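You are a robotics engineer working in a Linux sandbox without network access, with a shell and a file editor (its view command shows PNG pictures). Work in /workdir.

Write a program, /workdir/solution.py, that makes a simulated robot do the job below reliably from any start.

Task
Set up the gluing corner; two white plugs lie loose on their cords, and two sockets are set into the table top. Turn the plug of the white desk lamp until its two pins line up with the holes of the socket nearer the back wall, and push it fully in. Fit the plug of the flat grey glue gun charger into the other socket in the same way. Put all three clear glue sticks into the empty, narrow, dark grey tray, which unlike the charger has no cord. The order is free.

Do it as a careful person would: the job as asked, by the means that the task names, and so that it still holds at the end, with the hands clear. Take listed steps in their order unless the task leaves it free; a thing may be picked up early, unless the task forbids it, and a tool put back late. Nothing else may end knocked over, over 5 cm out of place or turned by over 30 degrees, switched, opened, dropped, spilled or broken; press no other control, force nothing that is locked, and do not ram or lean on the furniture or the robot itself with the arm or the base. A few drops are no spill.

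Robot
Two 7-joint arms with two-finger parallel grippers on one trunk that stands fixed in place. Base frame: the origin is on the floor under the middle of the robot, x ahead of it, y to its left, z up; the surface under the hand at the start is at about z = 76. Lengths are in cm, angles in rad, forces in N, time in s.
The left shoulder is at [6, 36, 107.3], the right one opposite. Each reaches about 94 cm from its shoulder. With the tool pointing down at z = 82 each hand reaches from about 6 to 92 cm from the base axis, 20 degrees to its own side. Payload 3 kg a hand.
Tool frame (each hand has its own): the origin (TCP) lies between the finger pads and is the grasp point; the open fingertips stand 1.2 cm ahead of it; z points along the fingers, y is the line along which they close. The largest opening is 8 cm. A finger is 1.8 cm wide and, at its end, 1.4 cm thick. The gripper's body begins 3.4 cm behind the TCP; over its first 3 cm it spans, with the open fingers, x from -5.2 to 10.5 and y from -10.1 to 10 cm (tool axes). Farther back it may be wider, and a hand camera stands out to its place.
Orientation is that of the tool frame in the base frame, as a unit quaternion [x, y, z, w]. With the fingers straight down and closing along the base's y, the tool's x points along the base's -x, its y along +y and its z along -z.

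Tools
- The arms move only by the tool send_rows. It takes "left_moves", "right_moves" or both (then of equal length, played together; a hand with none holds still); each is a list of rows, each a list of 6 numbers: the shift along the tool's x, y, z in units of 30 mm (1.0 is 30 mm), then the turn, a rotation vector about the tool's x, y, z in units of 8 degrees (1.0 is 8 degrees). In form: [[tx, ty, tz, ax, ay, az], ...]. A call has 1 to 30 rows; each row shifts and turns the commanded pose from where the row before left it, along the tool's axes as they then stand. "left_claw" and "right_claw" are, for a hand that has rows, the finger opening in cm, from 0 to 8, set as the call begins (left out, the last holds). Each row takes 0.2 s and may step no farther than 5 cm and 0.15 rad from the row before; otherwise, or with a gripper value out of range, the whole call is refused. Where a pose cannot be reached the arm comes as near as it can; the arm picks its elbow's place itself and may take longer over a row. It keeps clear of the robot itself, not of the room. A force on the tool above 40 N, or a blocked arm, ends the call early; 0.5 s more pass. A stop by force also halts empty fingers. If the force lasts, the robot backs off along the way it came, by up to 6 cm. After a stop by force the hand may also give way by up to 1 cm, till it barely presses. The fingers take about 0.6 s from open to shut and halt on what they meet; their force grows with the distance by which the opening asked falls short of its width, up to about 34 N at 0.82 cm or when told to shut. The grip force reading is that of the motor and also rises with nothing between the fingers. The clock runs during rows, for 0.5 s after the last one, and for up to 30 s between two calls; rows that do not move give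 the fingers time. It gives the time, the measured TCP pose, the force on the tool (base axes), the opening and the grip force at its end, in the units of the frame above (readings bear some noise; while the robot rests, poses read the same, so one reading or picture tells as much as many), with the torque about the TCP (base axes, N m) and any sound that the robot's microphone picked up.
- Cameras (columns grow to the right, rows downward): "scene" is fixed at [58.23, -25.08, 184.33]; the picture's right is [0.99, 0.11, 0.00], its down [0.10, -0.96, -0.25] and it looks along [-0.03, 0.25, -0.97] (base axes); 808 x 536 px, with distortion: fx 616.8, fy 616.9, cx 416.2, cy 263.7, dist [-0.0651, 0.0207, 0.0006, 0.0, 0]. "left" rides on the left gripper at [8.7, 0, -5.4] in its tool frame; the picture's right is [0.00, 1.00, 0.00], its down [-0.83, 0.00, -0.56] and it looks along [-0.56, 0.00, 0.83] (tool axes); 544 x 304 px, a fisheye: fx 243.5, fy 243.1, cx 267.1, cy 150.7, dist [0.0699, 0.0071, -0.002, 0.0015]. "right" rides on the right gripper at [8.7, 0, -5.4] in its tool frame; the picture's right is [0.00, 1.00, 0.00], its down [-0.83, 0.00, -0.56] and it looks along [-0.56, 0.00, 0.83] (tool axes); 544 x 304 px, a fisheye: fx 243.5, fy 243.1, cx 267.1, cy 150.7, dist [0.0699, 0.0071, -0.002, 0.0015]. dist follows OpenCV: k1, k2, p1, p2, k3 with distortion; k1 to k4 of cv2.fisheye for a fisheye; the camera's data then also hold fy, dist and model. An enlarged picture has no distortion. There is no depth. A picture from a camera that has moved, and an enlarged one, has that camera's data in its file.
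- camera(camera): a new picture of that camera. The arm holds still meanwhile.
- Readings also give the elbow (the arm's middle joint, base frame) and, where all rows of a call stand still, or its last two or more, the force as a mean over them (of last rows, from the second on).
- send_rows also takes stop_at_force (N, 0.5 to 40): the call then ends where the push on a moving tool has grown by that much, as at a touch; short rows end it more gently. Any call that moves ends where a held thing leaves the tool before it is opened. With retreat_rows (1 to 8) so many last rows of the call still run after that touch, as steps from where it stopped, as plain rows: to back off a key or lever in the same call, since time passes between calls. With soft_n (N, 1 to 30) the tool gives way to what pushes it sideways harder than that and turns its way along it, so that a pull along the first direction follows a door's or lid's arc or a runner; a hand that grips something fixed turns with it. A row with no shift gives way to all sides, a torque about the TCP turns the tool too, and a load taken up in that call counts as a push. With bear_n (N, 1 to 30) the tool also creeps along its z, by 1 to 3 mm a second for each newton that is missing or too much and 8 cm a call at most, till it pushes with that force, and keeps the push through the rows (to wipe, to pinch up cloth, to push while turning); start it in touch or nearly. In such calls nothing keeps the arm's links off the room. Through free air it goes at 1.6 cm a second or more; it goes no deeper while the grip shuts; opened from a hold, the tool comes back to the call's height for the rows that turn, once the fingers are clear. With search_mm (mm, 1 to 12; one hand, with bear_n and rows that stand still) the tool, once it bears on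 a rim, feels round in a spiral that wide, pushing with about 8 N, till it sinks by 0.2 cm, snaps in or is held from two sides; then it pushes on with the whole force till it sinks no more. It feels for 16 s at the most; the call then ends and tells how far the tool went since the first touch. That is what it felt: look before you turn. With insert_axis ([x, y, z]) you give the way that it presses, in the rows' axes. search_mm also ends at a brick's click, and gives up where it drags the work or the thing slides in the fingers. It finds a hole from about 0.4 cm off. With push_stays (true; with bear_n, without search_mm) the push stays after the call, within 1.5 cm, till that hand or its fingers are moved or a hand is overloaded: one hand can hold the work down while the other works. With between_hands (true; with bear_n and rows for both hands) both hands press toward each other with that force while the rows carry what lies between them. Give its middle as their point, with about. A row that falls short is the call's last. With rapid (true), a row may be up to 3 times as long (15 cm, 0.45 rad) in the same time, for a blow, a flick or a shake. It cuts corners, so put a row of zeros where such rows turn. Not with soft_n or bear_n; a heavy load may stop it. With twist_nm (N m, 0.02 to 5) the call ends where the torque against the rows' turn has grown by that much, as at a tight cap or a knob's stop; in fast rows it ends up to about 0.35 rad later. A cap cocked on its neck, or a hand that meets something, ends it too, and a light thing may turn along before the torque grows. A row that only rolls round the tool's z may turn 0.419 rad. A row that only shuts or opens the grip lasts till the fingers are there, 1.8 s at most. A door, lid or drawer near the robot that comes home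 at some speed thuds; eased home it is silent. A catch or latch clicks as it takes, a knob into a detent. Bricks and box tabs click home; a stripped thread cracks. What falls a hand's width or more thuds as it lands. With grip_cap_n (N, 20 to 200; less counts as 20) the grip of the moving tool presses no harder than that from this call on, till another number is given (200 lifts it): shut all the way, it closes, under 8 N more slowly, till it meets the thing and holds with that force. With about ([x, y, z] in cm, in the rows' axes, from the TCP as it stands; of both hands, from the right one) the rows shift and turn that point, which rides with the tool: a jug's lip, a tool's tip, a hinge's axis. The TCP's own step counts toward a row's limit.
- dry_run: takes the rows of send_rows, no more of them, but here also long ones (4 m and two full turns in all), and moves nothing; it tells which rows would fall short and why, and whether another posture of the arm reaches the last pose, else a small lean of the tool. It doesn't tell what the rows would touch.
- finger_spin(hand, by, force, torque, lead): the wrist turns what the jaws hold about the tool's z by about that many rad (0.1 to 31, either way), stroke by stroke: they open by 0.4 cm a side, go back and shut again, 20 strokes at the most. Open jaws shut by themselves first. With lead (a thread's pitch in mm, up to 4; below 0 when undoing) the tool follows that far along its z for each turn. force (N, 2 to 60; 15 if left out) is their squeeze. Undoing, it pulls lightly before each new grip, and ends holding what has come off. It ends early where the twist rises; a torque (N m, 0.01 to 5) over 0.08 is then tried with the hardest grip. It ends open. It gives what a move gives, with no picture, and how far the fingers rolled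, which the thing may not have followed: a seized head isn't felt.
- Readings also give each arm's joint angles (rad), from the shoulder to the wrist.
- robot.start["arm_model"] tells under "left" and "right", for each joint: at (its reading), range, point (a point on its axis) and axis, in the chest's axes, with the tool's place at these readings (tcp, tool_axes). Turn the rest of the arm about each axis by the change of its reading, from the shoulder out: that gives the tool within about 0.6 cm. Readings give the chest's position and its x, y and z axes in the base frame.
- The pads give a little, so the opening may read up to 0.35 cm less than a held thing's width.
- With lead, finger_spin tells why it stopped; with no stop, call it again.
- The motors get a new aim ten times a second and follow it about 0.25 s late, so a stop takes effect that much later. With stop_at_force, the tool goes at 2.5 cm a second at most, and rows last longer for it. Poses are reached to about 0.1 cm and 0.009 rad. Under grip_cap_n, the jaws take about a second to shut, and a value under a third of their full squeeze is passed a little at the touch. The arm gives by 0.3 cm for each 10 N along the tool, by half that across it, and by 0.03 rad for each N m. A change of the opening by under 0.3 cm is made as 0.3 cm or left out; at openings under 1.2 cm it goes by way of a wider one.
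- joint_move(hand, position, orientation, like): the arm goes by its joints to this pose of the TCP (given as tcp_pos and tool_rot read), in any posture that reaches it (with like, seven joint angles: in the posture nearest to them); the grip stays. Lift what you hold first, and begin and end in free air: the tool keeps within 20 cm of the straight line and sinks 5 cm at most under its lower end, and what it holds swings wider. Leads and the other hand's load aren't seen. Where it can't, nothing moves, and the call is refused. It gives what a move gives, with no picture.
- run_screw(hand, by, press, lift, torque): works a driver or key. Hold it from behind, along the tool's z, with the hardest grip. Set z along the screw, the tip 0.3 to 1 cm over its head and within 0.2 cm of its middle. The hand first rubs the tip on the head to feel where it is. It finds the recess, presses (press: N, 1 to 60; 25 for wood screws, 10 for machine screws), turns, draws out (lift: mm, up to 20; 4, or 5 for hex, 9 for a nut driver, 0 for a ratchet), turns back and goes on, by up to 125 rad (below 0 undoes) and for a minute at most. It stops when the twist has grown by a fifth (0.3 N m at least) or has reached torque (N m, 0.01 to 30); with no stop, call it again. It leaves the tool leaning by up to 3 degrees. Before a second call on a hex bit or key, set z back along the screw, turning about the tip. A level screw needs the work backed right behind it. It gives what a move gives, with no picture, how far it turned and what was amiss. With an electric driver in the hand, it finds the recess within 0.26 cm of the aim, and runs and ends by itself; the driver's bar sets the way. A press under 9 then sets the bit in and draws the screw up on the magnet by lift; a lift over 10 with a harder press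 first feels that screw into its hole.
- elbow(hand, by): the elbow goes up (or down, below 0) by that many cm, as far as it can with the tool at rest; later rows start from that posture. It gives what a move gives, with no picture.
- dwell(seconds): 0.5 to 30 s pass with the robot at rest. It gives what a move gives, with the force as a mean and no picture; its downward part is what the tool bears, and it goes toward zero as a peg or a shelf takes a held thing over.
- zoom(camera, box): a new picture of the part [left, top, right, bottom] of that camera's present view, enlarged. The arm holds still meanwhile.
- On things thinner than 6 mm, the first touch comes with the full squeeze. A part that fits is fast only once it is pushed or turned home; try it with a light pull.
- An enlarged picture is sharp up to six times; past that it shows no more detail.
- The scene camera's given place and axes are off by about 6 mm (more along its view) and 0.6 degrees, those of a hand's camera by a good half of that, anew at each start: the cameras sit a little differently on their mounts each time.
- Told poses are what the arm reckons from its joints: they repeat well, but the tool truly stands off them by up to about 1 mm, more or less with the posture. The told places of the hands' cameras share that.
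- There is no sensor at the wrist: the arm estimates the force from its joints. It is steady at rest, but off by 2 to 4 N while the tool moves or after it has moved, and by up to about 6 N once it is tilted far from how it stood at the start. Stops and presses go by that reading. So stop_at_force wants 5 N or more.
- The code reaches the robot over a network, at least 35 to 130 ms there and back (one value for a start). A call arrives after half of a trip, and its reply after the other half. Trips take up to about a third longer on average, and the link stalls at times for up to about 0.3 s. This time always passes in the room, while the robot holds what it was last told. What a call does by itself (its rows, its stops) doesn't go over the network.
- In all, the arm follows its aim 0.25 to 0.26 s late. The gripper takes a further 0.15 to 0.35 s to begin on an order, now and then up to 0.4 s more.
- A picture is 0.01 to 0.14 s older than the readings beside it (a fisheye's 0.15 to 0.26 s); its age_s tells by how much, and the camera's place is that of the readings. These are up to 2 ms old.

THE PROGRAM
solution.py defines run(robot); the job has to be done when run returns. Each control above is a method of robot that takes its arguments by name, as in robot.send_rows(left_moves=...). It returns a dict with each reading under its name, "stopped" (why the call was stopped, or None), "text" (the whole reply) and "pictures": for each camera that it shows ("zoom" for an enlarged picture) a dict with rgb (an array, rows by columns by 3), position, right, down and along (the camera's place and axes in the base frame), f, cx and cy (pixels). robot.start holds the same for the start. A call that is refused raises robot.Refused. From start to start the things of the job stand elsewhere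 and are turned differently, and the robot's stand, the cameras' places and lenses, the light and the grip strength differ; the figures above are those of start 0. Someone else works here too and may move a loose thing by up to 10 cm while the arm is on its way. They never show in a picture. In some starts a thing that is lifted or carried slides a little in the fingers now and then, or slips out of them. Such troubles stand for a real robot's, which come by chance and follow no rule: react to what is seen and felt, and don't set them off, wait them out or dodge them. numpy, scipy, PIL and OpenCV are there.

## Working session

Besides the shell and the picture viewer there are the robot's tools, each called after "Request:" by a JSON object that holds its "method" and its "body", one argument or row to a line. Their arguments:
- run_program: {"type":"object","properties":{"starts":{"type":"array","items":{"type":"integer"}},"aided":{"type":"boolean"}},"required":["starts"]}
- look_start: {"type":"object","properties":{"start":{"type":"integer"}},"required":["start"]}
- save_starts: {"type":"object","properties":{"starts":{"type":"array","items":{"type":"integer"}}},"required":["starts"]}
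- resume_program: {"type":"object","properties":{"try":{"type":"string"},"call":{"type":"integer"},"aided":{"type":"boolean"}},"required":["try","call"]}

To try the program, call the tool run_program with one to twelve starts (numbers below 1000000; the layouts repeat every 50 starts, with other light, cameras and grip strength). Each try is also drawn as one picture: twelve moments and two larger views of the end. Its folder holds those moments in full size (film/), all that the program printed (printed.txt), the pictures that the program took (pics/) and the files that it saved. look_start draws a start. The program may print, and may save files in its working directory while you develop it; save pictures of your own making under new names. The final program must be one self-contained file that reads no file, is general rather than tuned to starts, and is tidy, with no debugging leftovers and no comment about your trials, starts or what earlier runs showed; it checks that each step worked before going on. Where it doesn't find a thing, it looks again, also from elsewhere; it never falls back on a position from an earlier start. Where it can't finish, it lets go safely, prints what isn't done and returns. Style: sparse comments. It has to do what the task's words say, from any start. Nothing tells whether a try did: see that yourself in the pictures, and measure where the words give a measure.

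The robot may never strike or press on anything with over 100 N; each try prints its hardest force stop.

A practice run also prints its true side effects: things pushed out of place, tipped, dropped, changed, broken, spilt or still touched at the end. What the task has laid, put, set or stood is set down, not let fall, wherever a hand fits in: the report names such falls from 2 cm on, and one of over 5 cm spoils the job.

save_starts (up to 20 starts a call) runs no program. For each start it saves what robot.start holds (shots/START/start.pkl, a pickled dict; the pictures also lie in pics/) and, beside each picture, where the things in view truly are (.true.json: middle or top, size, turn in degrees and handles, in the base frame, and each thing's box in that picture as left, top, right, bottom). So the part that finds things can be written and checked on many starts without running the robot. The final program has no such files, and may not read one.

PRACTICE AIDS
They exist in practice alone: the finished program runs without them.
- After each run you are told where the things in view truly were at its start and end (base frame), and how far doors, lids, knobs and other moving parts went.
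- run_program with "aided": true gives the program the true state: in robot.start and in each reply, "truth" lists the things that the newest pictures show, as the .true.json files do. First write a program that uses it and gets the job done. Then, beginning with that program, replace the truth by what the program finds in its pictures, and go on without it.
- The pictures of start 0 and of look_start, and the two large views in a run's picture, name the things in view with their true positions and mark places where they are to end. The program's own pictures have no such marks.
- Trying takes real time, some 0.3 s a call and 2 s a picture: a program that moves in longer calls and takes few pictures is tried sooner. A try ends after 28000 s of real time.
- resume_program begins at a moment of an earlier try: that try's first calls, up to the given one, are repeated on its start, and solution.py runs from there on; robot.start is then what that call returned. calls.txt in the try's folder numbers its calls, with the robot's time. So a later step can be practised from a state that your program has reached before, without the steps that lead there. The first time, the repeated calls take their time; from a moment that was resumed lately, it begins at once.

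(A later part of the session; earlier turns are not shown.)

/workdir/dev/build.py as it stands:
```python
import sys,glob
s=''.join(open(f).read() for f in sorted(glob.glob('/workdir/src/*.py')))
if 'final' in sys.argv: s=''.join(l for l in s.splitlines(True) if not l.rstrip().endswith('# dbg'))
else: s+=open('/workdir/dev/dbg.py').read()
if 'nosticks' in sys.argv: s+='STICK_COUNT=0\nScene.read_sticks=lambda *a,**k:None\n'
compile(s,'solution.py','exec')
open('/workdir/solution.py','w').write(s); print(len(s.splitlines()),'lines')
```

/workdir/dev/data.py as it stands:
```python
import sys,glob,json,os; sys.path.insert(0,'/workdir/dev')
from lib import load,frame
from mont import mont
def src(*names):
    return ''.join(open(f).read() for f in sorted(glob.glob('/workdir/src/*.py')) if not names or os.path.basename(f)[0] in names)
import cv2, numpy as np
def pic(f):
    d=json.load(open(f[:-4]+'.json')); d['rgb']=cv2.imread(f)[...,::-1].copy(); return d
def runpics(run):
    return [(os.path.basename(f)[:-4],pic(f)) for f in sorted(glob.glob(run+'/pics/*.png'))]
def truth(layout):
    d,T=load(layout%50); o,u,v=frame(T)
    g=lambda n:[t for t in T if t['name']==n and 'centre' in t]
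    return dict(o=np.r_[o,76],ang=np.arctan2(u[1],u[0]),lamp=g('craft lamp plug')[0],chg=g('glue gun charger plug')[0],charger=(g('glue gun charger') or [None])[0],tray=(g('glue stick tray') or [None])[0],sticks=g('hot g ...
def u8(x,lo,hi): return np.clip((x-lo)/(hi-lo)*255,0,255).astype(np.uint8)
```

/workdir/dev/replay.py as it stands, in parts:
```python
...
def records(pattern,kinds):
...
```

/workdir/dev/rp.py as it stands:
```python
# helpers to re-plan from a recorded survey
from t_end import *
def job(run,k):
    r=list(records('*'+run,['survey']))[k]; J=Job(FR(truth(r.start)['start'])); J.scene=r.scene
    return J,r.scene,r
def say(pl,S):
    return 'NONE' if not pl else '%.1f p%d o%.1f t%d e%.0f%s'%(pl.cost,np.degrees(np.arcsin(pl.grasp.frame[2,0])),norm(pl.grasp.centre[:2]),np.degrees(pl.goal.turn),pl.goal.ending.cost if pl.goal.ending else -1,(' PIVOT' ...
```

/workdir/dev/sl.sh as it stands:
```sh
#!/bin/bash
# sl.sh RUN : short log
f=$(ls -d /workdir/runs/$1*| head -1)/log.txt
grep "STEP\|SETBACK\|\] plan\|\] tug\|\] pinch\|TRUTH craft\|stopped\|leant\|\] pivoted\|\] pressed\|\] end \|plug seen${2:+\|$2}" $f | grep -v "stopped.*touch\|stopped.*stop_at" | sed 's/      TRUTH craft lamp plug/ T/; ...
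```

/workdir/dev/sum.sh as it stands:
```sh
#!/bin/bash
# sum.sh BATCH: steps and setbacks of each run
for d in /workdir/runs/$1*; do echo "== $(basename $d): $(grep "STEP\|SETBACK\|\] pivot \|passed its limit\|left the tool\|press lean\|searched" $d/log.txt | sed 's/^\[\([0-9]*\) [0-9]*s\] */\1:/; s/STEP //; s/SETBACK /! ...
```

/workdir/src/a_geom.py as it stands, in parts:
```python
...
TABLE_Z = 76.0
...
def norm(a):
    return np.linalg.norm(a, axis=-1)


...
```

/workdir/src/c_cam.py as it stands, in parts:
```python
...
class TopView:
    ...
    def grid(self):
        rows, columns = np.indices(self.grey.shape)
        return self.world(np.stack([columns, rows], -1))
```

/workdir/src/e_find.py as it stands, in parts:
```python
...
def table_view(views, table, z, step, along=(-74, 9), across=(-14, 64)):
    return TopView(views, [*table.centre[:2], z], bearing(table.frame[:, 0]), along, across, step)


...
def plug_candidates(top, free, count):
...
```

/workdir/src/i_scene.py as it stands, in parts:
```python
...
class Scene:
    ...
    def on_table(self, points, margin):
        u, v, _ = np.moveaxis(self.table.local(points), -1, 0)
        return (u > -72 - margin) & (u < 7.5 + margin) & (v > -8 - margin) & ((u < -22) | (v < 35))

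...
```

```bash
cd /workdir/dev && cat replay.py | head -50; cat > t3.py <<'E'
from rp import *
import multiprocessing as mp
def one(run):
    out=[]
    for k,r in enumerate(records(run,['survey'])):
        S=r.scene
        top = table_view(r.views, S.table, TABLE_Z + 3.3, 0.12, (-62, 9), (-14, 38))
        C=plug_candidates(top, S.on_table(top.grid(), 3), 7)
        for t in r.truth or []:
            if t['name'].endswith('plug') and t.get('size'):
                d=[norm((c.centre-t['centre'])[:2]) for c in C]; i=int(np.argmin(d))
                if t['centre'][2]>77.5 or t['tilt']>5:
                    if d[i]>2.2 or i>2 or t['tilt']>45: out.append('%s %d %s tilt %d rank %d d %.1f score %.2f'%(run,k,t['name'][:6],t['tilt'],i,d[i],C[i].score))
    return out
if __name__=='__main__':
    import glob,os
    runs=[os.path.basename(p) for p in sorted(glob.glob('/workdir/runs/02[3-9]*'))]
    with mp.Pool(2) as p:
        for o in p.imap(one,runs):
            for l in o: print(l)
E
OMP_NUM_THREADS=1 timeout 550 python3 t3.py
```

```text
import sys,time,pickle,types; sys.path.insert(0,'/workdir/dev')
from data import *
exec(src())
def note(*a): pass
check=dump=note_call=note
np.set_printoptions(precision=2,suppress=True,linewidth=170)
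def records(pattern,kinds):
    for run in sorted(glob.glob(f'/workdir/runs/{pattern}')):
        if not os.path.exists(run+'/dump.pkl'): continue
        if not os.path.exists(run+'/keys.json'):
            json.dump({int(cv2.imread(f)[::7,::11].astype(int).sum()):f for f in glob.glob(run+'/pics/*.png')},open(run+'/keys.json','w'))
        keys=json.load(open(run+'/keys.json'))
        def make(x):
            t,v=x
            if t=='view':
                o=View.__new__(View); vars(o).update(v); o.cache={}; o.file=keys[str(v['key'])]; o.rgb=cv2.imread(o.file)[...,::-1].copy(); return o
            if t=='pose': return Pose(*v)
            if t=='scene':
                o=Scene(make(v['table'])); vars(o).update({k:make(w) for k,w in v.items()}); return o
            if t=='dict': return {k:make(w) for k,w in v.items()}
            if t=='list': return [make(w) for w in v]
            return v
        with open(run+'/dump.pkl','rb') as f:
            while True:
                try: kind,n,tr,things=pickle.load(f)
                except EOFError: break
                if kind in kinds:
                    r=types.SimpleNamespace(**make(things)); r.kind,r.n,r.truth,r.run=kind,n,tr or [],os.path.basename(run); r.start=int(run.split('start')[-1]); yield r
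def nearest(r,name,p):
    T=[t for t in r.truth if t['name'].endswith(name) and 'centre' in t and t.get('size')]
    return min(T,key=lambda t:norm(np.array(t['centre'])-p)) if T else None
def draw_plug(view,pose,img=None,colour=(0,0,255)):
    img=view.rgb[...,::-1].copy() if img is None else img
    pts,w=FINE_PLUG.outline(pose.local(view.position)[None])[:2]
    for p in view.project(pose.world(pts[0][w[0]>0])): cv2.circle(img,(int(round(p[0])),int(round(p[1]))),1,colour,-1)
    return img
def sheet(imgs,cols,size=(400,400),out='/workdir/dev/a.png'):
    imgs=[cv2.resize(i,size,interpolation=cv2.INTER_AREA) for i in imgs]; imgs+=[imgs[0]*0]*(-len(imgs)%cols)
    cv2.imwrite(out,np.vstack([np.hstack(imgs[i:i+cols]) for i in range(0,len(imgs),cols)]))
def label(img,text,s=0.8): cv2.putText(img,str(text),(5,int(28*s)),0,s,(0,255,255),2); return img
023_start302 4 craft  tilt 48 rank 1 d 0.8 score 0.73
023_start302 5 craft  tilt 48 rank 1 d 0.8 score 0.72
023_start302 6 craft  tilt 48 rank 1 d 0.8 score 0.72
023_start302 7 craft  tilt 48 rank 1 d 0.8 score 0.73
023_start302 8 craft  tilt 48 rank 1 d 0.8 score 0.73
023_start302 9 craft  tilt 48 rank 1 d 0.8 score 0.72
023_start306 3 craft  tilt 45 rank 5 d 0.3 score 0.55
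023_start306 4 craft  tilt 45 rank 6 d 0.3 score 0.56
023_start306 5 craft  tilt 45 rank 6 d 0.3 score 0.56
023_start306 6 craft  tilt 45 rank 2 d 4.7 score 0.61
023_start306 7 craft  tilt 45 rank 3 d 4.7 score 0.60
023_start306 8 craft  tilt 36 rank 5 d 0.2 score 0.56
023_start306 9 craft  tilt 36 rank 4 d 0.2 score 0.56
023_start309 2 craft  tilt 51 rank 1 d 0.4 score 0.68
023_start309 3 craft  tilt 51 rank 1 d 0.4 score 0.68
023_start309 4 craft  tilt 51 rank 1 d 0.4 score 0.68
023_start309 5 craft  tilt 51 rank 1 d 0.4 score 0.69
023_start309 6 craft  tilt 51 rank 1 d 0.4 score 0.69
023_start309 7 craft  tilt 51 rank 1 d 0.4 score 0.69
023_start309 8 craft  tilt 51 rank 1 d 0.4 score 0.69
023_start320 6 craft  tilt 43 rank 4 d 0.3 score 0.58
023_start320 7 craft  tilt 43 rank 2 d 5.4 score 0.64
023_start320 8 craft  tilt 43 rank 1 d 5.4 score 0.66
023_start320 9 craft  tilt 42 rank 4 d 4.6 score 0.59
023_start320 10 craft  tilt 42 rank 4 d 4.6 score 0.60
023_start320 11 craft  tilt 42 rank 4 d 4.6 score 0.60
023_start320 12 craft  tilt 43 rank 4 d 0.8 score 0.58
023_start320 13 craft  tilt 43 rank 4 d 0.8 score 0.59
023_start320 14 craft  tilt 49 rank 3 d 0.6 score 0.56
023_start320 15 craft  tilt 49 rank 5 d 6.2 score 0.59
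025_start418 2 craft  tilt 56 rank 1 d 1.1 score 0.80
025_start418 3 craft  tilt 56 rank 1 d 1.1 score 0.80
025_start418 4 craft  tilt 56 rank 1 d 1.1 score 0.81
025_start418 5 craft  tilt 56 rank 1 d 1.1 score 0.80
025_start418 6 craft  tilt 56 rank 1 d 1.1 score 0.80
025_start418 7 craft  tilt 56 rank 1 d 1.1 score 0.80
025_start418 8 craft  tilt 56 rank 1 d 1.1 score 0.80
028_start432 4 craft  tilt 62 rank 4 d 0.9 score 0.62
028_start432 5 craft  tilt 74 rank 1 d 1.0 score 0.67
028_start432 6 craft  tilt 74 rank 2 d 1.1 score 0.67
028_start432 7 craft  tilt 74 rank 2 d 1.1 score 0.67
028_start432 8 craft  tilt 74 rank 2 d 1.0 score 0.67
028_start432 9 craft  tilt 74 rank 2 d 1.1 score 0.67
028_start432 10 craft  tilt 74 rank 1 d 1.1 score 0.67
```

```bash
cd /workdir && python3 dev/build.py final && grep -n "dbg\|note(\|dump(\|check(" solution.py; python3 -c "import ast;ast.parse(open('solution.py').read())"; python3 -m pyflakes solution.py 2>&1 | head
```

```text
2385 lines
python3.13: No module named pyflakes
```

Request:
{"method": "run_program", "body": {
  "starts": [500,501]
}}

```text
start 500: the program ran to its end; ended at 284 s after 172 calls; force stops 0; side effects: none; picture: runs/030_start500/film.png
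truly, at the start (base frame, cm): glue gun charger plug middle [63.4, -22.7, 78.1], turned 162.0 degrees; socket middle [74.4, -19.5, 75.8], turned -91.0 degrees; craft lamp plug middle [73.6, 0.9, 77.8], turned -162.0 degrees; socket middle [93.9, -20.0, 75.8], turned -91.0 degrees; hot glue stick middle [43.5, 25.6, 76.3], turned -43.0 degrees; glue stick tray top [37.3, -0.1, 76.2], turned -163.0 degrees; hot glue stick middle [50.6, 6.0, 76.3], turned 138.0 degrees; hot glue stick middle [32.9, 17.2, 76.3], turned 34.0 degrees; glue gun charger cord middle [65.2, -13.7, 77.2]; lamp arm middle [86.4, 26.9, 117.2], turned to -60.0 degrees (shut -60.0, open 60.0); silicone glue mat middle [59.2, 23.5, 76.1], turned -89.0 degrees; glue gun charger middle [61.9, -1.2, 77.0], turned -91.0 degrees; glue stick tray middle [37.3, -0.1, 76.9], turned -163.0 degrees; glue gun switch middle [39.2, 49.0, 89.1], slid to 0.0 (shut 0.0, open 0.7); glue gun trigger middle [39.1, 47.1, 83.6], slid to -0.0 (shut 0.0, open 0.8); cordless glue gun middle [39.1, 45.3, 82.4], turned -91.0 degrees
truly, at the end (base frame, cm): glue gun charger plug middle [74.4, -19.5, 77.2], turned -91.0 degrees; socket middle [74.4, -19.5, 75.8], turned -91.0 degrees; craft lamp plug middle [93.9, -20.0, 77.2], turned -91.0 degrees; socket middle [93.9, -20.0, 75.8], turned -91.0 degrees; hot glue stick middle [37.0, -0.1, 76.6], turned 17.0 degrees; glue stick tray top [37.5, -0.8, 76.2], turned -163.0 degrees; hot glue stick middle [37.8, -3.0, 76.6], turned -163.0 degrees; hot glue stick middle [37.3, -0.7, 76.5], turned 18.0 degrees; glue gun switch middle [39.2, 49.0, 89.1], slid to 0.0 (shut 0.0, open 0.7); glue gun trigger middle [39.1, 47.1, 83.6], slid to -0.0 (shut 0.0, open 0.8); cordless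 glue gun middle [39.1, 45.3, 82.4], turned -91.0 degrees; three-stone rhinestone strip middle [54.1, 63.3, 76.1], turned -145.0 degrees; jewelled butterfly candle holder middle [61.3, 58.2, 77.8], turned 153.0 degrees; polishing cloth middle [71.1, -55.6, 88.3], its own corners [[58.7, -42.2, 88.3], [57.6, -67.1, 88.3], [82.8, -68.4, 88.3], [83.8, -43.5, 88.4]], 100% lying open; four-stone rhinestone strip middle [57.2, 64.0, 76.1], turned 104.0 degrees; four-stone rhinestone strip middle [56.7, 66.0, 76.1], turned 104.0 degrees
truly, parts that move: lamp arm turns from -60 (shut) to 60 (open) degrees: -60 at the start, -60 to -60 on the way, -60 at the end; glue gun switch slides from 0 (shut) to 7 (open) mm: 0 at the start, 0 to 0 on the way, 0 at the end; glue gun trigger slides from 0 (shut) to 8 (open) mm: -0 at the start, -0 to -0 on the way, -0 at the end; lamp key slides from 0 (shut) to 2 (open) mm: -0 at the start, -0 to -0 on the way, -0 at the end
Setback (lamp): the thing slipped or was held back

start 501: the program ran to its end; ended at 790 s after 383 calls; force stops 0; side effects: none; picture: runs/030_start501/film.png
truly, at the start (base frame, cm): glue gun charger plug middle [60.4, -2.7, 78.1], turned -10.0 degrees; socket middle [79.6, -22.7, 75.8], turned -131.0 degrees; craft lamp plug middle [95.3, -23.3, 78.1], turned -178.0 degrees; socket middle [94.3, -35.6, 75.8], turned -131.0 degrees; hot glue stick middle [81.7, 26.7, 76.3], turned 104.0 degrees; glue stick tray top [68.2, 33.5, 76.2], turned -127.0 degrees; hot glue stick middle [55.3, -4.5, 76.3], turned 150.0 degrees; hot glue stick middle [58.1, 24.1, 76.3], turned -74.0 degrees; polishing cloth middle [54.0, -48.4, 88.3], its own corners [[53.0, -30.1, 88.3], [36.2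, -48.5, 88.3], [54.7, -65.7, 88.3], [71.5, -47.2, 88.4]], 100% lying open; glue stick tray middle [68.2, 33.5, 76.9], turned -127.0 degrees; spray paint button middle [78.0, -51.9, 104.4], slid to -0.0 (shut 0.0, open 0.2); spray bottle trigger middle [70.4, -59.0, 110.5], turned to -0.0 degrees (shut 0.0, open 20.0); silver spray paint middle [78.0, -51.9, 95.8], turned -131.0 degrees; glue gun charger cord middle [66.7, -7.5, 77.1]; spray bottle middle [68.0, -61.7, 101.5], turned -131.0 degrees
truly, at the end (base frame, cm): glue gun charger plug middle [79.6, -22.7, 77.2], turned 49.0 degrees; socket middle [79.6, -22.7, 75.8], turned -131.0 degrees; craft lamp plug middle [94.3, -35.6, 77.2], turned -131.0 degrees; socket middle [94.3, -35.6, 75.8], turned -131.0 degrees; hot glue stick middle [66.0, 34.6, 76.6], turned 54.0 degrees; glue stick tray top [68.1, 33.6, 76.2], turned -127.0 degrees; hot glue stick middle [67.7, 33.6, 76.6], turned -127.0 degrees; hot glue stick middle [69.6, 32.8, 76.6], turned -126.0 degrees; polishing cloth middle [54.0, -48.4, 88.3], its own corners [[53.0, -30.1, 88.3], [36.2, -48.5, 88.3], [54.7, -65.7, 88.3], [71.5, -47.2, 88.4]], 100% lying open; spray bottle middle [68.0, -61.7, 101.5], turned -131.0 degrees; spray bottle trigger middle [70.4, -59.0, 110.5], turned to -0.0 degrees (shut 0.0, open 20.0); thread spool middle [56.0, -75.8, 98.6], turned 29.0 degrees; top craft chest drawer middle [43.0, -63.8, 74.9], slid to 0.0 (shut 0.0, open 34.3); thread spool middle [56.0, -75.8, 91.3], turned -131.0 degrees; third left findings cabinet drawer middle [58.1, -77.6, 98.2], slid to 0.0 (shut 0.0, open 12.5); thread spool middle [49.6, -83.1, 98.6], turned 69.0 degrees
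truly, parts that move: spray paint button slides from 0 (shut) to 2 (open) mm: -0 at the start, -0 to -0 on the way, -0 at the end; spray bottle trigger turns from 0 (shut) to 20 (open) degrees: -0 at the start, -0 to -0 on the way, -0 at the end; top craft chest drawer slides from 0 (shut) to 343 (open) mm: 0 at the start, 0 to 0 on the way, 0 at the end; third left findings cabinet drawer slides from 0 (shut) to 125 (open) mm: 0 at the start, 0 to 0 on the way, 0 at the end; bottom left findings cabinet drawer slides from 0 (shut) to 125 (open) mm: 0 at the start, 0 to 0 on the way, 0 at the end; glue gun trigger slides from 0 (shut) to 8 (open) mm: -0 at the start, -0 to -0 on the way, -0 at the end; lamp key slides from 0 (shut) to 2 (open) mm: -0 at the start, -0 to -0 on the way, -0 at the end
Setback (sticks): the glue stick is not where it was
```

```bash
cd /workdir && ls runs | tail -3 && cp solution.py dev/solution_final_030.py && python3 dev/build.py nosticks
```

```text
029_start432
030_start500
030_start501
2491 lines
```

Request:
{"method": "run_program", "body": {
  "starts": [302,408,309,418,429,449],
  "aided": true
}}

```text
start 302: the program ran to its end; ended at 202 s after 126 calls; force stops 1, the hardest at 40 N; side effects: none; picture: runs/031_start302/film.png
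truly, at the start (base frame, cm): glue gun charger plug middle [79.3, -26.6, 78.1], turned 95.0 degrees; socket middle [71.6, -22.1, 75.8], turned -97.0 degrees; craft lamp plug middle [92.2, -16.7, 78.1], turned -158.0 degrees; socket middle [90.9, -24.3, 75.8], turned -97.0 degrees; hot glue stick middle [29.6, 26.9, 76.3], turned 158.0 degrees; glue stick tray top [38.2, 4.5, 76.2], turned 117.0 degrees; hot glue stick middle [29.0, -8.4, 76.3], turned -57.0 degrees; hot glue stick middle [25.9, 5.3, 76.3], turned 130.0 degrees; silicone glue mat middle [60.3, 22.1, 76.1], turned -94.0 degrees; glue stick tray middle [38.2, 4.5, 76.9], turned 117.0 degrees; polishing cloth middle [65.0, -57.7, 88.3], its own corners [[53.8, -43.2, 88.3], [50.5, -67.9, 88.3], [75.5, -71.6, 88.3], [78.8, -46.9, 88.4]], 100% lying open; glue gun switch middle [42.7, 49.4, 89.1], slid to 0.0 (shut 0.0, open 0.7); cordless glue gun middle [42.3, 45.6, 82.4], turned -97.0 degrees; lamp arm middle [87.8, 23.0, 117.2], turned to -60.0 degrees (shut -60.0, open 60.0); silver spray paint middle [86.8, -47.0, 95.8], turned -97.0 degrees; spray paint button middle [86.8, -47.0, 104.4], slid to -0.0 (shut 0.0, open 0.2)
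truly, at the end (base frame, cm): glue gun charger plug middle [71.6, -22.1, 77.2], turned 83.0 degrees; socket middle [71.6, -22.1, 75.8], turned -97.0 degrees; craft lamp plug middle [90.9, -24.3, 77.2], turned -97.0 degrees; socket middle [90.9, -24.3, 75.8], turned -97.0 degrees; hot glue stick middle [29.6, 26.9, 76.3], turned 158.0 degrees; glue stick tray top [38.2, 4.5, 76.2], turned 117.0 degrees; hot glue stick middle [29.0, -8.4, 76.3], turned -57.0 degrees; hot glue stick middle [25.9, 5.3, 76.3], turned 130.0 degrees; glue gun switch middle [42.7, 49.4, 89.1], slid to 0.0 (shut 0.0, open 0.7); cordless glue gun middle [42.3, 45.6, 82.4], turned -97.0 degrees; polishing cloth middle [65.0, -57.7, 88.3], its own corners [[53.8, -43.2, 88.3], [50.5, -67.9, 88.3], [75.5, -71.6, 88.3], [78.8, -46.9, 88.4]], 100% lying open; jewelled butterfly candle holder middle [65.6, 56.5, 77.8], turned 147.0 degrees; large rhinestone sheet middle [65.4, 66.3, 76.0], turned -79.0 degrees; silicone glue mat middle [60.3, 22.1, 76.1], turned -94.0 degrees
truly, parts that move: glue gun switch slides from 0 (shut) to 7 (open) mm: 0 at the start, 0 to 0 on the way, 0 at the end; lamp arm turns from -60 (shut) to 60 (open) degrees: -60 at the start, -60 to -60 on the way, -60 at the end; spray paint button slides from 0 (shut) to 2 (open) mm: -0 at the start, -0 to -0 on the way, -0 at the end; lamp key slides from 0 (shut) to 2 (open) mm: -0 at the start, -0 to -0 on the way, -0 at the end; glue gun trigger slides from 0 (shut) to 8 (open) mm: -0 at the start, -0 to -0 on the way, -0 at the end

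start 408: the program ran to its end; ended at 162 s after 102 calls; force stops 1, the hardest at 48 N; side effects: none; picture: runs/031_start408/film.png
truly, at the start (base frame, cm): glue gun charger plug middle [69.8, -36.8, 78.1], turned 133.0 degrees; socket middle [73.4, -32.0, 75.8], turned -130.0 degrees; craft lamp plug middle [95.3, -40.3, 78.1], turned -136.0 degrees; socket middle [88.3, -44.5, 75.8], turned -130.0 degrees; hot glue stick middle [63.5, 26.9, 76.3], turned -8.0 degrees; glue stick tray top [61.8, 7.3, 76.2], turned -53.0 degrees; hot glue stick middle [66.0, -5.4, 76.3], turned -51.0 degrees; hot glue stick middle [48.2, 19.0, 76.3], turned 51.0 degrees; glue gun charger cord middle [76.3, -30.4, 78.1]; polishing cloth middle [48.3, -58.1, 88.3], its own corners [[46.9, -39.9, 88.3], [30.6, -58.7, 88.3], [49.4, -75.5, 88.3], [65.8, -56.6, 88.4]], 100% lying open; spray paint button middle [72.4, -61.1, 104.4], slid to -0.0 (shut 0.0, open 0.2); silver spray paint middle [72.4, -61.1, 95.8], turned -130.0 degrees; glue stick tray middle [61.8, 7.3, 76.9], turned -53.0 degrees; glue gun charger middle [88.3, -30.0, 77.1], turned -164.0 degrees; spray bottle trigger middle [64.9, -68.4, 110.5], turned to -0.0 degrees (shut 0.0, open 20.0); craft lamp cord middle [91.0, -31.9, 79.8]
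truly, at the end (base frame, cm): glue gun charger plug middle [73.4, -32.0, 77.2], turned -130.0 degrees; socket middle [73.4, -32.0, 75.8], turned -130.0 degrees; craft lamp plug middle [88.3, -44.5, 77.2], turned -130.0 degrees; socket middle [88.3, -44.5, 75.8], turned -130.0 degrees; hot glue stick middle [63.5, 26.9, 76.3], turned -8.0 degrees; glue stick tray top [61.8, 7.3, 76.2], turned -53.0 degrees; hot glue stick middle [66.0, -5.4, 76.3], turned -51.0 degrees; hot glue stick middle [48.2, 19.0, 76.3], turned 51.0 degrees; polishing cloth middle [48.3, -58.1, 88.3], its own corners [[46.9, -39.9, 88.3], [30.6, -58.7, 88.3], [49.4, -75.5, 88.3], [65.8, -56.6, 88.4]], 100% lying open; spray paint button middle [72.4, -61.1, 104.4], slid to -0.0 (shut 0.0, open 0.2); spray bottle trigger middle [64.9, -68.4, 110.5], turned to -0.0 degrees (shut 0.0, open 20.0); glue gun charger cord middle [69.1, -26.3, 77.6]; silver spray paint middle [72.4, -61.1, 95.8], turned -130.0 degrees; spray bottle middle [62.6, -71.2, 101.5], turned -130.0 degrees
truly, parts that move: spray paint button slides from 0 (shut) to 2 (open) mm: -0 at the start, -0 to -0 on the way, -0 at the end; spray bottle trigger turns from 0 (shut) to 20 (open) degrees: -0 at the start, -0 to -0 on the way, -0 at the end; lamp key slides from 0 (shut) to 2 (open) mm: -0 at the start, -0 to -0 on the way, -0 at the end; top craft chest drawer slides from 0 (shut) to 343 (open) mm: 0 at the start, 0 to 0 on the way, 0 at the end; second left findings cabinet drawer slides from 0 (shut) to 125 (open) mm: 0 at the start, 0 to 0 on the way, 0 at the end; top left findings cabinet drawer slides from 0 (shut) to 125 (open) mm: 0 at the start, 0 to 0 on the way, 0 at the end

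start 309: the program ran to its end; ended at 597 s after 361 calls; force stops 3, the hardest at 57 N; side effects: none; picture: runs/031_start309/film.png
truly, at the start (base frame, cm): glue gun charger plug middle [50.3, -7.0, 78.1], turned -146.0 degrees; socket middle [73.8, -31.9, 75.8], turned -129.0 degrees; craft lamp plug middle [96.1, -38.9, 78.1], turned 124.0 degrees; socket middle [88.9, -44.1, 75.8], turned -129.0 degrees; hot glue stick middle [69.6, 40.6, 76.3], turned -97.0 degrees; glue stick tray top [65.6, 5.6, 76.2], turned -51.0 degrees; hot glue stick middle [41.8, 6.8, 76.3], turned -132.0 degrees; hot glue stick middle [62.0, 23.2, 76.3], turned -5.0 degrees; glue gun charger middle [54.0, -21.0, 77.0], turned 107.0 degrees; glue gun charger cord middle [48.9, -7.4, 76.9]; glue stick tray middle [65.6, 5.6, 76.9], turned -51.0 degrees; silicone glue mat middle [87.8, 11.5, 76.1], turned -127.0 degrees; glue gun switch middle [87.4, 43.9, 89.1], slid to 0.0 (shut 0.0, open 0.7); glue gun trigger middle [86.2, 42.4, 83.6], slid to -0.0 (shut 0.0, open 0.8); polishing cloth middle [49.2, -58.6, 88.3], its own corners [[47.5, -40.3, 88.3], [31.5, -59.5, 88.3], [50.7, -75.9, 88.3], [66.7, -56.7, 88.4]], 100% lying open; cordless glue gun middle [85.0, 41.0, 82.4], turned -129.0 degrees
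truly, at the end (base frame, cm): glue gun charger plug middle [73.7, -31.8, 77.7], turned 51.0 degrees; socket middle [73.8, -31.9, 75.8], turned -129.0 degrees; craft lamp plug middle [88.9, -44.1, 77.2], turned 51.0 degrees; socket middle [88.9, -44.1, 75.8], turned -129.0 degrees; hot glue stick middle [69.6, 40.6, 76.3], turned -97.0 degrees; glue stick tray top [65.6, 5.6, 76.2], turned -51.0 degrees; hot glue stick middle [41.8, 6.8, 76.3], turned -132.0 degrees; hot glue stick middle [62.0, 23.2, 76.3], turned -5.0 degrees; polishing cloth middle [49.2, -58.6, 88.3], its own corners [[47.5, -40.3, 88.3], [31.5, -59.5, 88.3], [50.7, -75.9, 88.3], [66.7, -56.7, 88.4]], 100% lying open; spray bottle trigger middle [66.0, -68.5, 110.5], turned to -0.0 degrees (shut 0.0, open 20.0); spray bottle middle [63.7, -71.4, 101.5], turned -129.0 degrees; spray paint button middle [73.3, -61.1, 104.4], slid to -0.0 (shut 0.0, open 0.2); silver spray paint middle [73.3, -61.1, 95.8], turned -129.0 degrees; acrylic ice crystal middle [52.2, -85.9, 104.5], turned -165.0 degrees; thread spool middle [52.3, -85.9, 98.6], turned 31.0 degrees; top craft chest drawer middle [38.9, -74.5, 74.9], slid to 0.0 (shut 0.0, open 34.3)
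truly, parts that move: glue gun switch slides from 0 (shut) to 7 (open) mm: 0 at the start, 0 to 0 on the way, 0 at the end; glue gun trigger slides from 0 (shut) to 8 (open) mm: -0 at the start, -0 to -0 on the way, -0 at the end; spray paint button slides from 0 (shut) to 2 (open) mm: -0 at the start, -0 to -0 on the way, -0 at the end; spray bottle trigger turns from 0 (shut) to 20 (open) degrees: -0 at the start, -0 to -0 on the way, -0 at the end; top craft chest drawer slides from 0 (shut) to 343 (open) mm: 0 at the start, 0 to 0 on the way, 0 at the end; lamp key slides from 0 (shut) to 2 (open) mm: -0 at the start, -0 to -0 on the way, -0 at the end; third left findings cabinet drawer slides from 0 (shut) to 125 (open) mm: 0 at the start, 0 to 0 on the way, 0 at the end
Setback (charger): the plug does not go fully in
Setback (charger): the plug does not go fully in
Setback (charger): the plug does not go fully in
Setback (charger): the plug does not go fully in
Setback (charger): the plug does not go fully in
Setback (charger): the plug does not go fully in
Not done: the charger's plug is not in its socket

start 418: the program ran to its end; ended at 470 s after 241 calls; force stops 0; side effects: none; picture: runs/031_start418/film.png
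truly, at the start (base frame, cm): glue gun charger plug middle [84.7, -25.9, 78.1], turned 154.0 degrees; socket middle [72.8, -25.3, 75.8], turned -132.0 degrees; craft lamp plug middle [80.2, -10.6, 78.1], turned 43.0 degrees; socket middle [87.3, -38.3, 75.8], turned -132.0 degrees; hot glue stick middle [60.5, 19.9, 76.3], turned 35.0 degrees; glue stick tray top [64.9, 10.9, 76.2], turned 72.0 degrees; hot glue stick middle [50.3, 5.8, 76.3], turned -71.0 degrees; hot glue stick middle [61.3, 31.6, 76.3], turned -16.0 degrees; thread spool middle [48.6, -78.1, 98.6], turned 28.0 degrees; thread spool middle [48.6, -78.1, 91.3], turned -132.0 degrees; thread spool middle [42.2, -85.3, 98.6], turned 68.0 degrees; third left findings cabinet drawer middle [50.7, -80.0, 98.2], slid to 0.0 (shut 0.0, open 12.5); thread spool middle [42.2, -85.3, 91.3], turned -92.0 degrees; polishing cloth middle [46.9, -50.7, 88.3], its own corners [[46.1, -32.4, 88.3], [29.1, -50.7, 88.3], [47.5, -68.0, 88.3], [64.4, -49.7, 88.4]], 100% lying open; bottom left findings cabinet drawer middle [50.7, -80.0, 90.9], slid to 0.0 (shut 0.0, open 12.5); third second findings cabinet drawer middle [44.3, -87.2, 98.2], slid to 0.0 (shut 0.0, open 12.5)
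truly, at the end (base frame, cm): glue gun charger plug middle [72.7, -25.3, 77.2], turned 48.0 degrees; socket middle [72.8, -25.3, 75.8], turned -132.0 degrees; craft lamp plug middle [75.9, -21.4, 78.9], turned 167.0 degrees; socket middle [87.3, -38.3, 75.8], turned -132.0 degrees; hot glue stick middle [60.5, 19.9, 76.3], turned 35.0 degrees; glue stick tray top [64.9, 10.9, 76.2], turned 72.0 degrees; hot glue stick middle [50.3, 5.8, 76.3], turned -71.0 degrees; hot glue stick middle [61.3, 31.6, 76.3], turned -16.0 degrees; glue gun charger cord middle [79.7, -28.2, 77.9]; glue gun charger middle [80.5, -16.3, 77.0], turned -91.0 degrees; craft lamp cord middle [86.2, -26.8, 77.3]; spray paint button middle [70.8, -54.4, 104.4], slid to -0.0 (shut 0.0, open 0.2); craft lamp middle [101.7, -17.7, 95.9], turned -132.0 degrees; lamp key middle [98.1, -14.5, 78.0], slid to -0.0 (shut 0.0, open 0.2); silver spray paint middle [70.8, -54.4, 95.8], turned -132.0 degrees; spray bottle trigger middle [63.2, -61.5, 110.5], turned to -0.0 degrees (shut 0.0, open 20.0)
truly, parts that move: third left findings cabinet drawer slides from 0 (shut) to 125 (open) mm: 0 at the start, 0 to 0 on the way, 0 at the end; bottom left findings cabinet drawer slides from 0 (shut) to 125 (open) mm: 0 at the start, 0 to 0 on the way, 0 at the end; third second findings cabinet drawer slides from 0 (shut) to 125 (open) mm: 0 at the start, 0 to 0 on the way, 0 at the end; spray paint button slides from 0 (shut) to 2 (open) mm: -0 at the start, -0 to -0 on the way, -0 at the end; spray bottle trigger turns from 0 (shut) to 20 (open) degrees: -0 at the start, -0 to -0 on the way, -0 at the end; top craft chest drawer slides from 0 (shut) to 343 (open) mm: 0 at the start, 0 to 0 on the way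, 0 at the end; lamp key slides from 0 (shut) to 2 (open) mm: -0 at the start, -0 to -0 on the way, -0 at the end; second craft chest drawer slides from 0 (shut) to 343 (open) mm: 0 at the start, 0 to 0 on the way, 0 at the end
Setback (lamp): the plug is not where it was
Setback (lamp): neither the plug nor its cord can be reached
Setback (lamp): neither the plug nor its cord can be reached
Setback (lamp): the plug is not where it was
Setback (lamp): the plug is not where it was
Setback (lamp): the plug is not where it was
Not done: the lamp's plug is not in its socket

start 429: the program ran to its end; ended at 228 s after 121 calls; force stops 0; side effects: none; picture: runs/031_start429/film.png
truly, at the start (base frame, cm): glue gun charger plug middle [79.2, -16.1, 78.1], turned -77.0 degrees; socket middle [76.4, -22.5, 75.8], turned -88.0 degrees; craft lamp plug middle [88.3, -10.4, 78.1], turned -13.0 degrees; socket middle [95.9, -21.9, 75.8], turned -88.0 degrees; hot glue stick middle [35.4, 21.3, 76.3], turned -103.0 degrees; glue stick tray top [43.5, -4.9, 76.2], turned 172.0 degrees; hot glue stick middle [29.5, -24.5, 76.3], turned 66.0 degrees; hot glue stick middle [34.1, 7.3, 76.3], turned -21.0 degrees; silicone glue mat middle [58.8, 19.6, 76.1], turned -86.0 degrees; glue gun charger middle [62.9, -4.9, 77.0], turned -88.0 degrees; lamp arm middle [85.8, 24.5, 117.2], turned to -60.0 degrees (shut -60.0, open 60.0); plain butterfly candle holder middle [88.0, 22.9, 81.4], turned -96.0 degrees; polishing cloth middle [75.2, -58.7, 88.3], its own corners [[62.0, -46.0, 88.3], [62.3, -70.9, 88.3], [87.6, -70.8, 88.3], [87.2, -45.9, 88.4]], 100% lying open; lamp key middle [87.3, 2.9, 78.0], slid to -0.0 (shut 0.0, open 0.2); glue stick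 tray middle [43.5, -4.9, 76.9], turned 172.0 degrees; glue gun charger cord middle [70.2, -14.7, 77.2]
truly, at the end (base frame, cm): glue gun charger plug middle [76.4, -22.4, 77.2], turned -88.0 degrees; socket middle [76.4, -22.5, 75.8], turned -88.0 degrees; craft lamp plug middle [95.9, -21.9, 77.2], turned -88.0 degrees; socket middle [95.9, -21.9, 75.8], turned -88.0 degrees; hot glue stick middle [35.4, 21.3, 76.3], turned -103.0 degrees; glue stick tray top [43.5, -4.9, 76.2], turned 172.0 degrees; hot glue stick middle [29.5, -24.5, 76.3], turned 66.0 degrees; hot glue stick middle [34.1, 7.3, 76.3], turned -21.0 degrees; cordless glue gun middle [37.5, 40.2, 82.4], turned -88.0 degrees; three-stone rhinestone strip middle [51.4, 59.0, 76.1], turned -142.0 degrees; jewelled butterfly candle holder middle [59.0, 54.4, 77.8], turned 156.0 degrees; four-stone rhinestone strip middle [54.5, 59.9, 76.1], turned 108.0 degrees; four-stone rhinestone strip middle [53.9, 61.9, 76.1], turned 108.0 degrees; four-stone rhinestone strip middle [54.4, 62.2, 76.1], turned 109.0 degrees; three-stone rhinestone strip middle [53.3, 63.7, 76.1], turned 114.0 degrees; four-stone rhinestone strip middle [54.9, 62.4, 76.1], turned 107.0 degrees
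truly, parts that move: lamp arm turns from -60 (shut) to 60 (open) degrees: -60 at the start, -60 to -60 on the way, -60 at the end; lamp key slides from 0 (shut) to 2 (open) mm: -0 at the start, -0 to -0 on the way, -0 at the end; spray paint button slides from 0 (shut) to 2 (open) mm: -0 at the start, -0 to -0 on the way, -0 at the end; glue gun switch slides from 0 (shut) to 7 (open) mm: 0 at the start, 0 to 0 on the way, 0 at the end

start 449: the program ran to its end; ended at 462 s after 262 calls; force stops 0; side effects: none; picture: runs/031_start449/film.png
truly, at the start (base frame, cm): glue gun charger plug middle [71.0, -11.3, 78.1], turned 175.0 degrees; socket middle [75.9, -18.6, 75.8], turned -86.0 degrees; craft lamp plug middle [76.8, 3.4, 78.0], turned -83.0 degrees; socket middle [95.4, -17.3, 75.8], turned -86.0 degrees; hot glue stick middle [42.0, 2.8, 76.3], turned 12.0 degrees; glue stick tray top [28.6, 16.1, 76.2], turned -93.0 degrees; hot glue stick middle [52.2, -20.8, 76.3], turned 21.0 degrees; hot glue stick middle [44.7, 12.8, 76.3], turned 66.0 degrees; silicone glue mat middle [56.9, 22.9, 76.1], turned -84.0 degrees; glue gun charger middle [61.8, -1.4, 77.0], turned -86.0 degrees; polishing cloth middle [75.9, -54.8, 88.3], its own corners [[62.3, -42.5, 88.3], [63.4, -67.5, 88.3], [88.7, -66.5, 88.3], [87.5, -41.6, 88.4]], 100% lying open; glue gun charger cord middle [67.0, -7.0, 79.1]; spray paint button middle [95.3, -40.4, 104.4], slid to -0.0 (shut 0.0, open 0.2); silver spray paint middle [95.3, -40.4, 95.8], turned -86.0 degrees; glue stick tray middle [28.6, 16.1, 76.9], turned -93.0 degrees; lamp arm middle [83.7, 28.7, 117.2], turned to -60.0 degrees (shut -60.0, open 60.0)
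truly, at the end (base frame, cm): glue gun charger plug middle [75.9, -18.5, 77.2], turned -86.0 degrees; socket middle [75.9, -18.6, 75.8], turned -86.0 degrees; craft lamp plug middle [95.4, -17.2, 78.3], turned 94.0 degrees; socket middle [95.4, -17.3, 75.8], turned -86.0 degrees; hot glue stick middle [42.0, 2.8, 76.3], turned 12.0 degrees; glue stick tray top [28.6, 16.1, 76.2], turned -93.0 degrees; hot glue stick middle [52.2, -20.8, 76.3], turned 21.0 degrees; hot glue stick middle [44.7, 12.8, 76.3], turned 66.0 degrees; glue gun trigger middle [34.8, 44.6, 83.6], slid to -0.0 (shut 0.0, open 0.8); cordless glue gun middle [34.9, 42.8, 82.4], turned -86.0 degrees; jewelled butterfly candle holder middle [55.9, 57.6, 77.8], turned 158.0 degrees; three-stone rhinestone strip middle [48.2, 62.1, 76.1], turned -140.0 degrees; four-stone rhinestone strip middle [50.6, 65.0, 76.1], turned 109.0 degrees; four-stone rhinestone strip middle [51.1, 65.4, 76.1], turned 111.0 degrees; four-stone rhinestone strip middle [51.6, 65.6, 76.1], turned 109.0 degrees; three-stone rhinestone strip middle [50.0, 66.8, 76.1], turned 116.0 degrees
truly, parts that move: spray paint button slides from 0 (shut) to 2 (open) mm: -0 at the start, -0 to -0 on the way, -0 at the end; lamp arm turns from -60 (shut) to 60 (open) degrees: -60 at the start, -60 to -60 on the way, -60 at the end; lamp key slides from 0 (shut) to 2 (open) mm: -0 at the start, -0 to -0 on the way, -0 at the end; glue gun trigger slides from 0 (shut) to 8 (open) mm: -0 at the start, -0 to -0 on the way, -0 at the end
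Setback (lamp): the top of the plug is out of reach
Setback (lamp): the top of the plug is out of reach
Setback (lamp): the top of the plug is out of reach
Setback (lamp): the top of the plug is out of reach
Setback (lamp): the thing slipped or was held back
Setback (lamp): the top of the plug is out of reach
Not done: the lamp's plug is not in its socket
```

```bash
cd /workdir; dev/sum.sh 031; dev/sl.sh 031_start309 'endings\|touch' | sed -n 1,200p | grep -n "" | sed -n '/STEP charger/,$p' | head -50
```

```text
== 031_start302: 18:lamp 38:lamp 68:press 77:40N 90:charger 
== 031_start309: 16:lamp 42:press 65:charger 92:press 100:40N 103:!the plug does not go fully in 111:charger 139:press 148:40N 151:!the plug does not go fully in 159:charger 186:press 200:!the plug does not go fully in 213:charger 240:press 249:57N 252:!the plug does not go fully in 260:charger 288:press 303:!the plug does not go fully in 311:charger 338:press 352:!the plug does not go fully in 
Not done: the charger's plug is not in its socket
== 031_start408: 17:charger 53:lamp 79:press 88:48N 
== 031_start418: 18:charger 53:lamp 80:lamp 84:!the plug is not where it was 93:lamp 97:!neither the plug nor its cord can be reached 107:lamp 111:!neither the plug nor its cord can be reached 126:lamp 130:!the plug is not where it was 145:searched (-62 8) False 150:searched (-62 40) False 157:searched (-38 40) False 166:searched (-38 8) True 166:lamp 168:!the plug is not where it was 181:searched (-62 8) False 186:searched (-62 40) False 192:searched (-38 40) False 198:searched (-38 8) False 202:searched (-14 10) True 202:lamp 204:!the plug is not where it was 218:searched (-62 8) False 223:searched (-62 40) False 229:searched (-38 40) False 236:searched (-38 8) False 240:searched (-14 10) False 
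Not done: the lamp's plug is not in its socket
== 031_start429: 15:lamp 35:lamp 60:press 82:charger 
== 031_start449: 18:lamp 26:pivot 48:!the top of the plug is out of reach 58:charger 94:lamp 121:!the top of the plug is out of reach 131:lamp 154:!the top of the plug is out of reach 169:lamp 195:!the top of the plug is out of reach 205:lamp 215:SLIP 216:!the thing slipped or was held back 229:lamp 251:!the top of the plug is out of reach 
Not done: the lamp's plug is not in its socket
20:[65] STEP charger
21:[65] endings 19.85 ((-162 47.88 19.85 [-32.00 21.65]) (198 41.04 41.04 [-36.45 2.37]) (18 53.28 34.84 [-32.00 21.65]) (-
22:[65] plan 0.85 grasp [0.00 0.00 0.70] 0.00 skew 0.00 goal [-19.50 0.00 1.20] turn -162.44
23:[67] plug seen [-0.16 0.19 0.14] 0.61 12.01
24:[67] plan 0.55 grasp [0.00 0.00 0.70] 0.00 skew 0.00 goal [-19.50 0.00 1.20] turn -162.83
25:[82] touch 0.89 [-1.67 0.08 5.43]
26:[90] end 1.20 [8.08 2.27 4.71] False
27:[97]     row 9  changed by as much as was asked; the commanded pose now l
28:[97] press touch [-0.02 0.10 0.63] [-0.06 -0.15 0.28]
29:[100]     row 4  passed its limit at 40 N (the readings are from after the
30:[100] pressed [0.03 0.06 0.61] False
31:[103] SETBACK the plug does not go fully in
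32:[111]  T err [-0.07 0.08 -0.05] z 77.20 yaw err 0.41 tilt 0.00 true 0
33:[111] STEP charger
34:[111] endings 3.24 ((0 14.06 11.66 [-19.50 13.00]) (-360 26.30 26.30 [-19.79 -0.05]) (-180 3.24 3.24 [-19.79 -0.05]) (18
35:[111] plan 0.98 grasp [0.00 0.00 0.70] 0.00 skew 0.00 goal [-19.50 0.00 1.20] turn -180.00
36:[113] plug seen [0.42 -0.37 -1.21] 0.38 0.00
37:[113] plan 0.38 grasp [0.00 0.00 0.70] 0.00 skew 0.00 goal [-19.50 0.00 1.20] turn -179.52
38:[129] touch 0.86 [0.92 -2.17 6.19]
39:[137] end 1.30 [9.00 -2.18 5.45] False
40:[143]     row 9  changed by as much as was asked; the commanded pose now l
41:[143] press touch [0.09 0.05 0.64] [-0.39 0.31 0.05]
42:[148]     row 4  passed its limit at 40 N (the readings are from after the
43:[148] pressed [0.23 -0.03 0.58] False
44:[151] SETBACK the plug does not go fully in
45:[159]  T err [-0.07 0.08 -0.05] z 77.20 yaw err 0.41 tilt 0.00 true 0
46:[159] STEP charger
47:[159] endings 5.06 ((-180 34.09 27.49 [-19.50 13.00]) (180 23.94 23.94 [-19.80 -0.06]) (0 5.06 5.06 [-19.80 -0.06]) (-36
48:[159] plan 6.67 grasp [0.00 0.00 0.70] -10.00 skew 0.00 goal [-19.50 0.00 1.20] turn 0.04
49:[161] plug seen [0.58 -0.42 -1.25] 0.42 0.00
50:[161] plan 6.16 grasp [0.00 0.00 0.70] -10.00 skew 0.00 goal [-19.50 0.00 1.20] turn 0.43
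51:[176] touch 0.89 [-4.15 0.93 6.23]
52:[184] end 1.17 [6.76 -1.86 5.07] False
53:[190]     row 10  changed by as much as was asked; the commanded pose now 
54:[190] press touch [0.11 -0.03 0.64] [-0.77 1.13 11.15]
55:[197] pressed [0.00 0.04 0.60] False
56:[200] SETBACK the plug does not go fully in
57:[213]  T err [-0.07 0.08 -0.05] z 77.20 yaw err 0.41 tilt 0.00 true 0
58:[213] STEP charger
59:[213] endings 2.41 ((180 56.89 41.90 [-26.00 11.26]) (-180 17.99 14.34 [-19.50 13.00]) (0 2.41 2.41 [-19.84 -0.04]) (360
60:[213] plan 12.43 grasp [0.00 0.00 0.70] 10.00 skew 0.00 goal [-19.50 0.00 1.20] turn -0.11
61:[215] plug seen [0.70 -0.46 -1.06] 0.42 0.00
62:[215] plan 12.10 grasp [0.00 0.00 0.70] 10.00 skew 0.00 goal [-19.50 0.00 1.20] turn -0.09
63:[229] touch 0.81 [-2.68 -0.18 5.80]
64:[238] end 1.26 [9.10 -0.09 2.00] False
65:[244]     row 9  changed by as much as was asked; the commanded pose now l
66:[244] press touch [0.10 0.04 0.61] [-0.72 -0.86 1.09]
67:[249]     row 1  passed its limit at 57 N (the readings are from after the
68:[249] pressed [0.21 0.03 0.60] False
69:[252] SETBACK the plug does not go fully in
```

```bash
cd /workdir/dev && cat fs.py; python3 fs.py 4 031_start309:0,2,3,4 031_start418:0,1,2,3
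```

```text
# fs.py cols RUN:index ... : survey top views near the sockets, with reach arcs
from replay import *
imgs=[]
for a in sys.argv[2:]:
    run,ks=a.split(':'); R=list(records('*'+run,['survey']))
    for k in ks.split(','):
        r=R[int(k)]; S=r.scene; top=table_view(r.views,S.table,78,0.07,(-28,10),(-10,28))
        im=np.clip((top.rgb/np.median(top.rgb)-0.25)*190,0,255).astype(np.uint8)[...,::-1].copy()
        for rad in (85,90): cv2.polylines(im,[np.rint(top.pixels(np.array([6,-36,78])+rad*heading(np.linspace(-1,1,99)))).astype(np.int32)],False,(0,160,0),1)
        P=lambda p:tuple(int(v) for v in top.pixels(p))
        for n,c in zip(PLUGS,((0,0,255),(255,0,0))):
            if n in S.plugs:
                cv2.line(im,P(S.plugs[n].centre),P(S.plugs[n].world([0,-2,0])),c,2)
                for q in S.cords[n][::3]: cv2.circle(im,P(r.views[0].at_height(q,78)),2,c,-1)
        imgs.append(label(im[::-1].copy(),'%d/%d'%(r.start,r.n)))
cols=int(sys.argv[1]); W=min(1560//cols,540); sheet(imgs,cols,(W,W))
```

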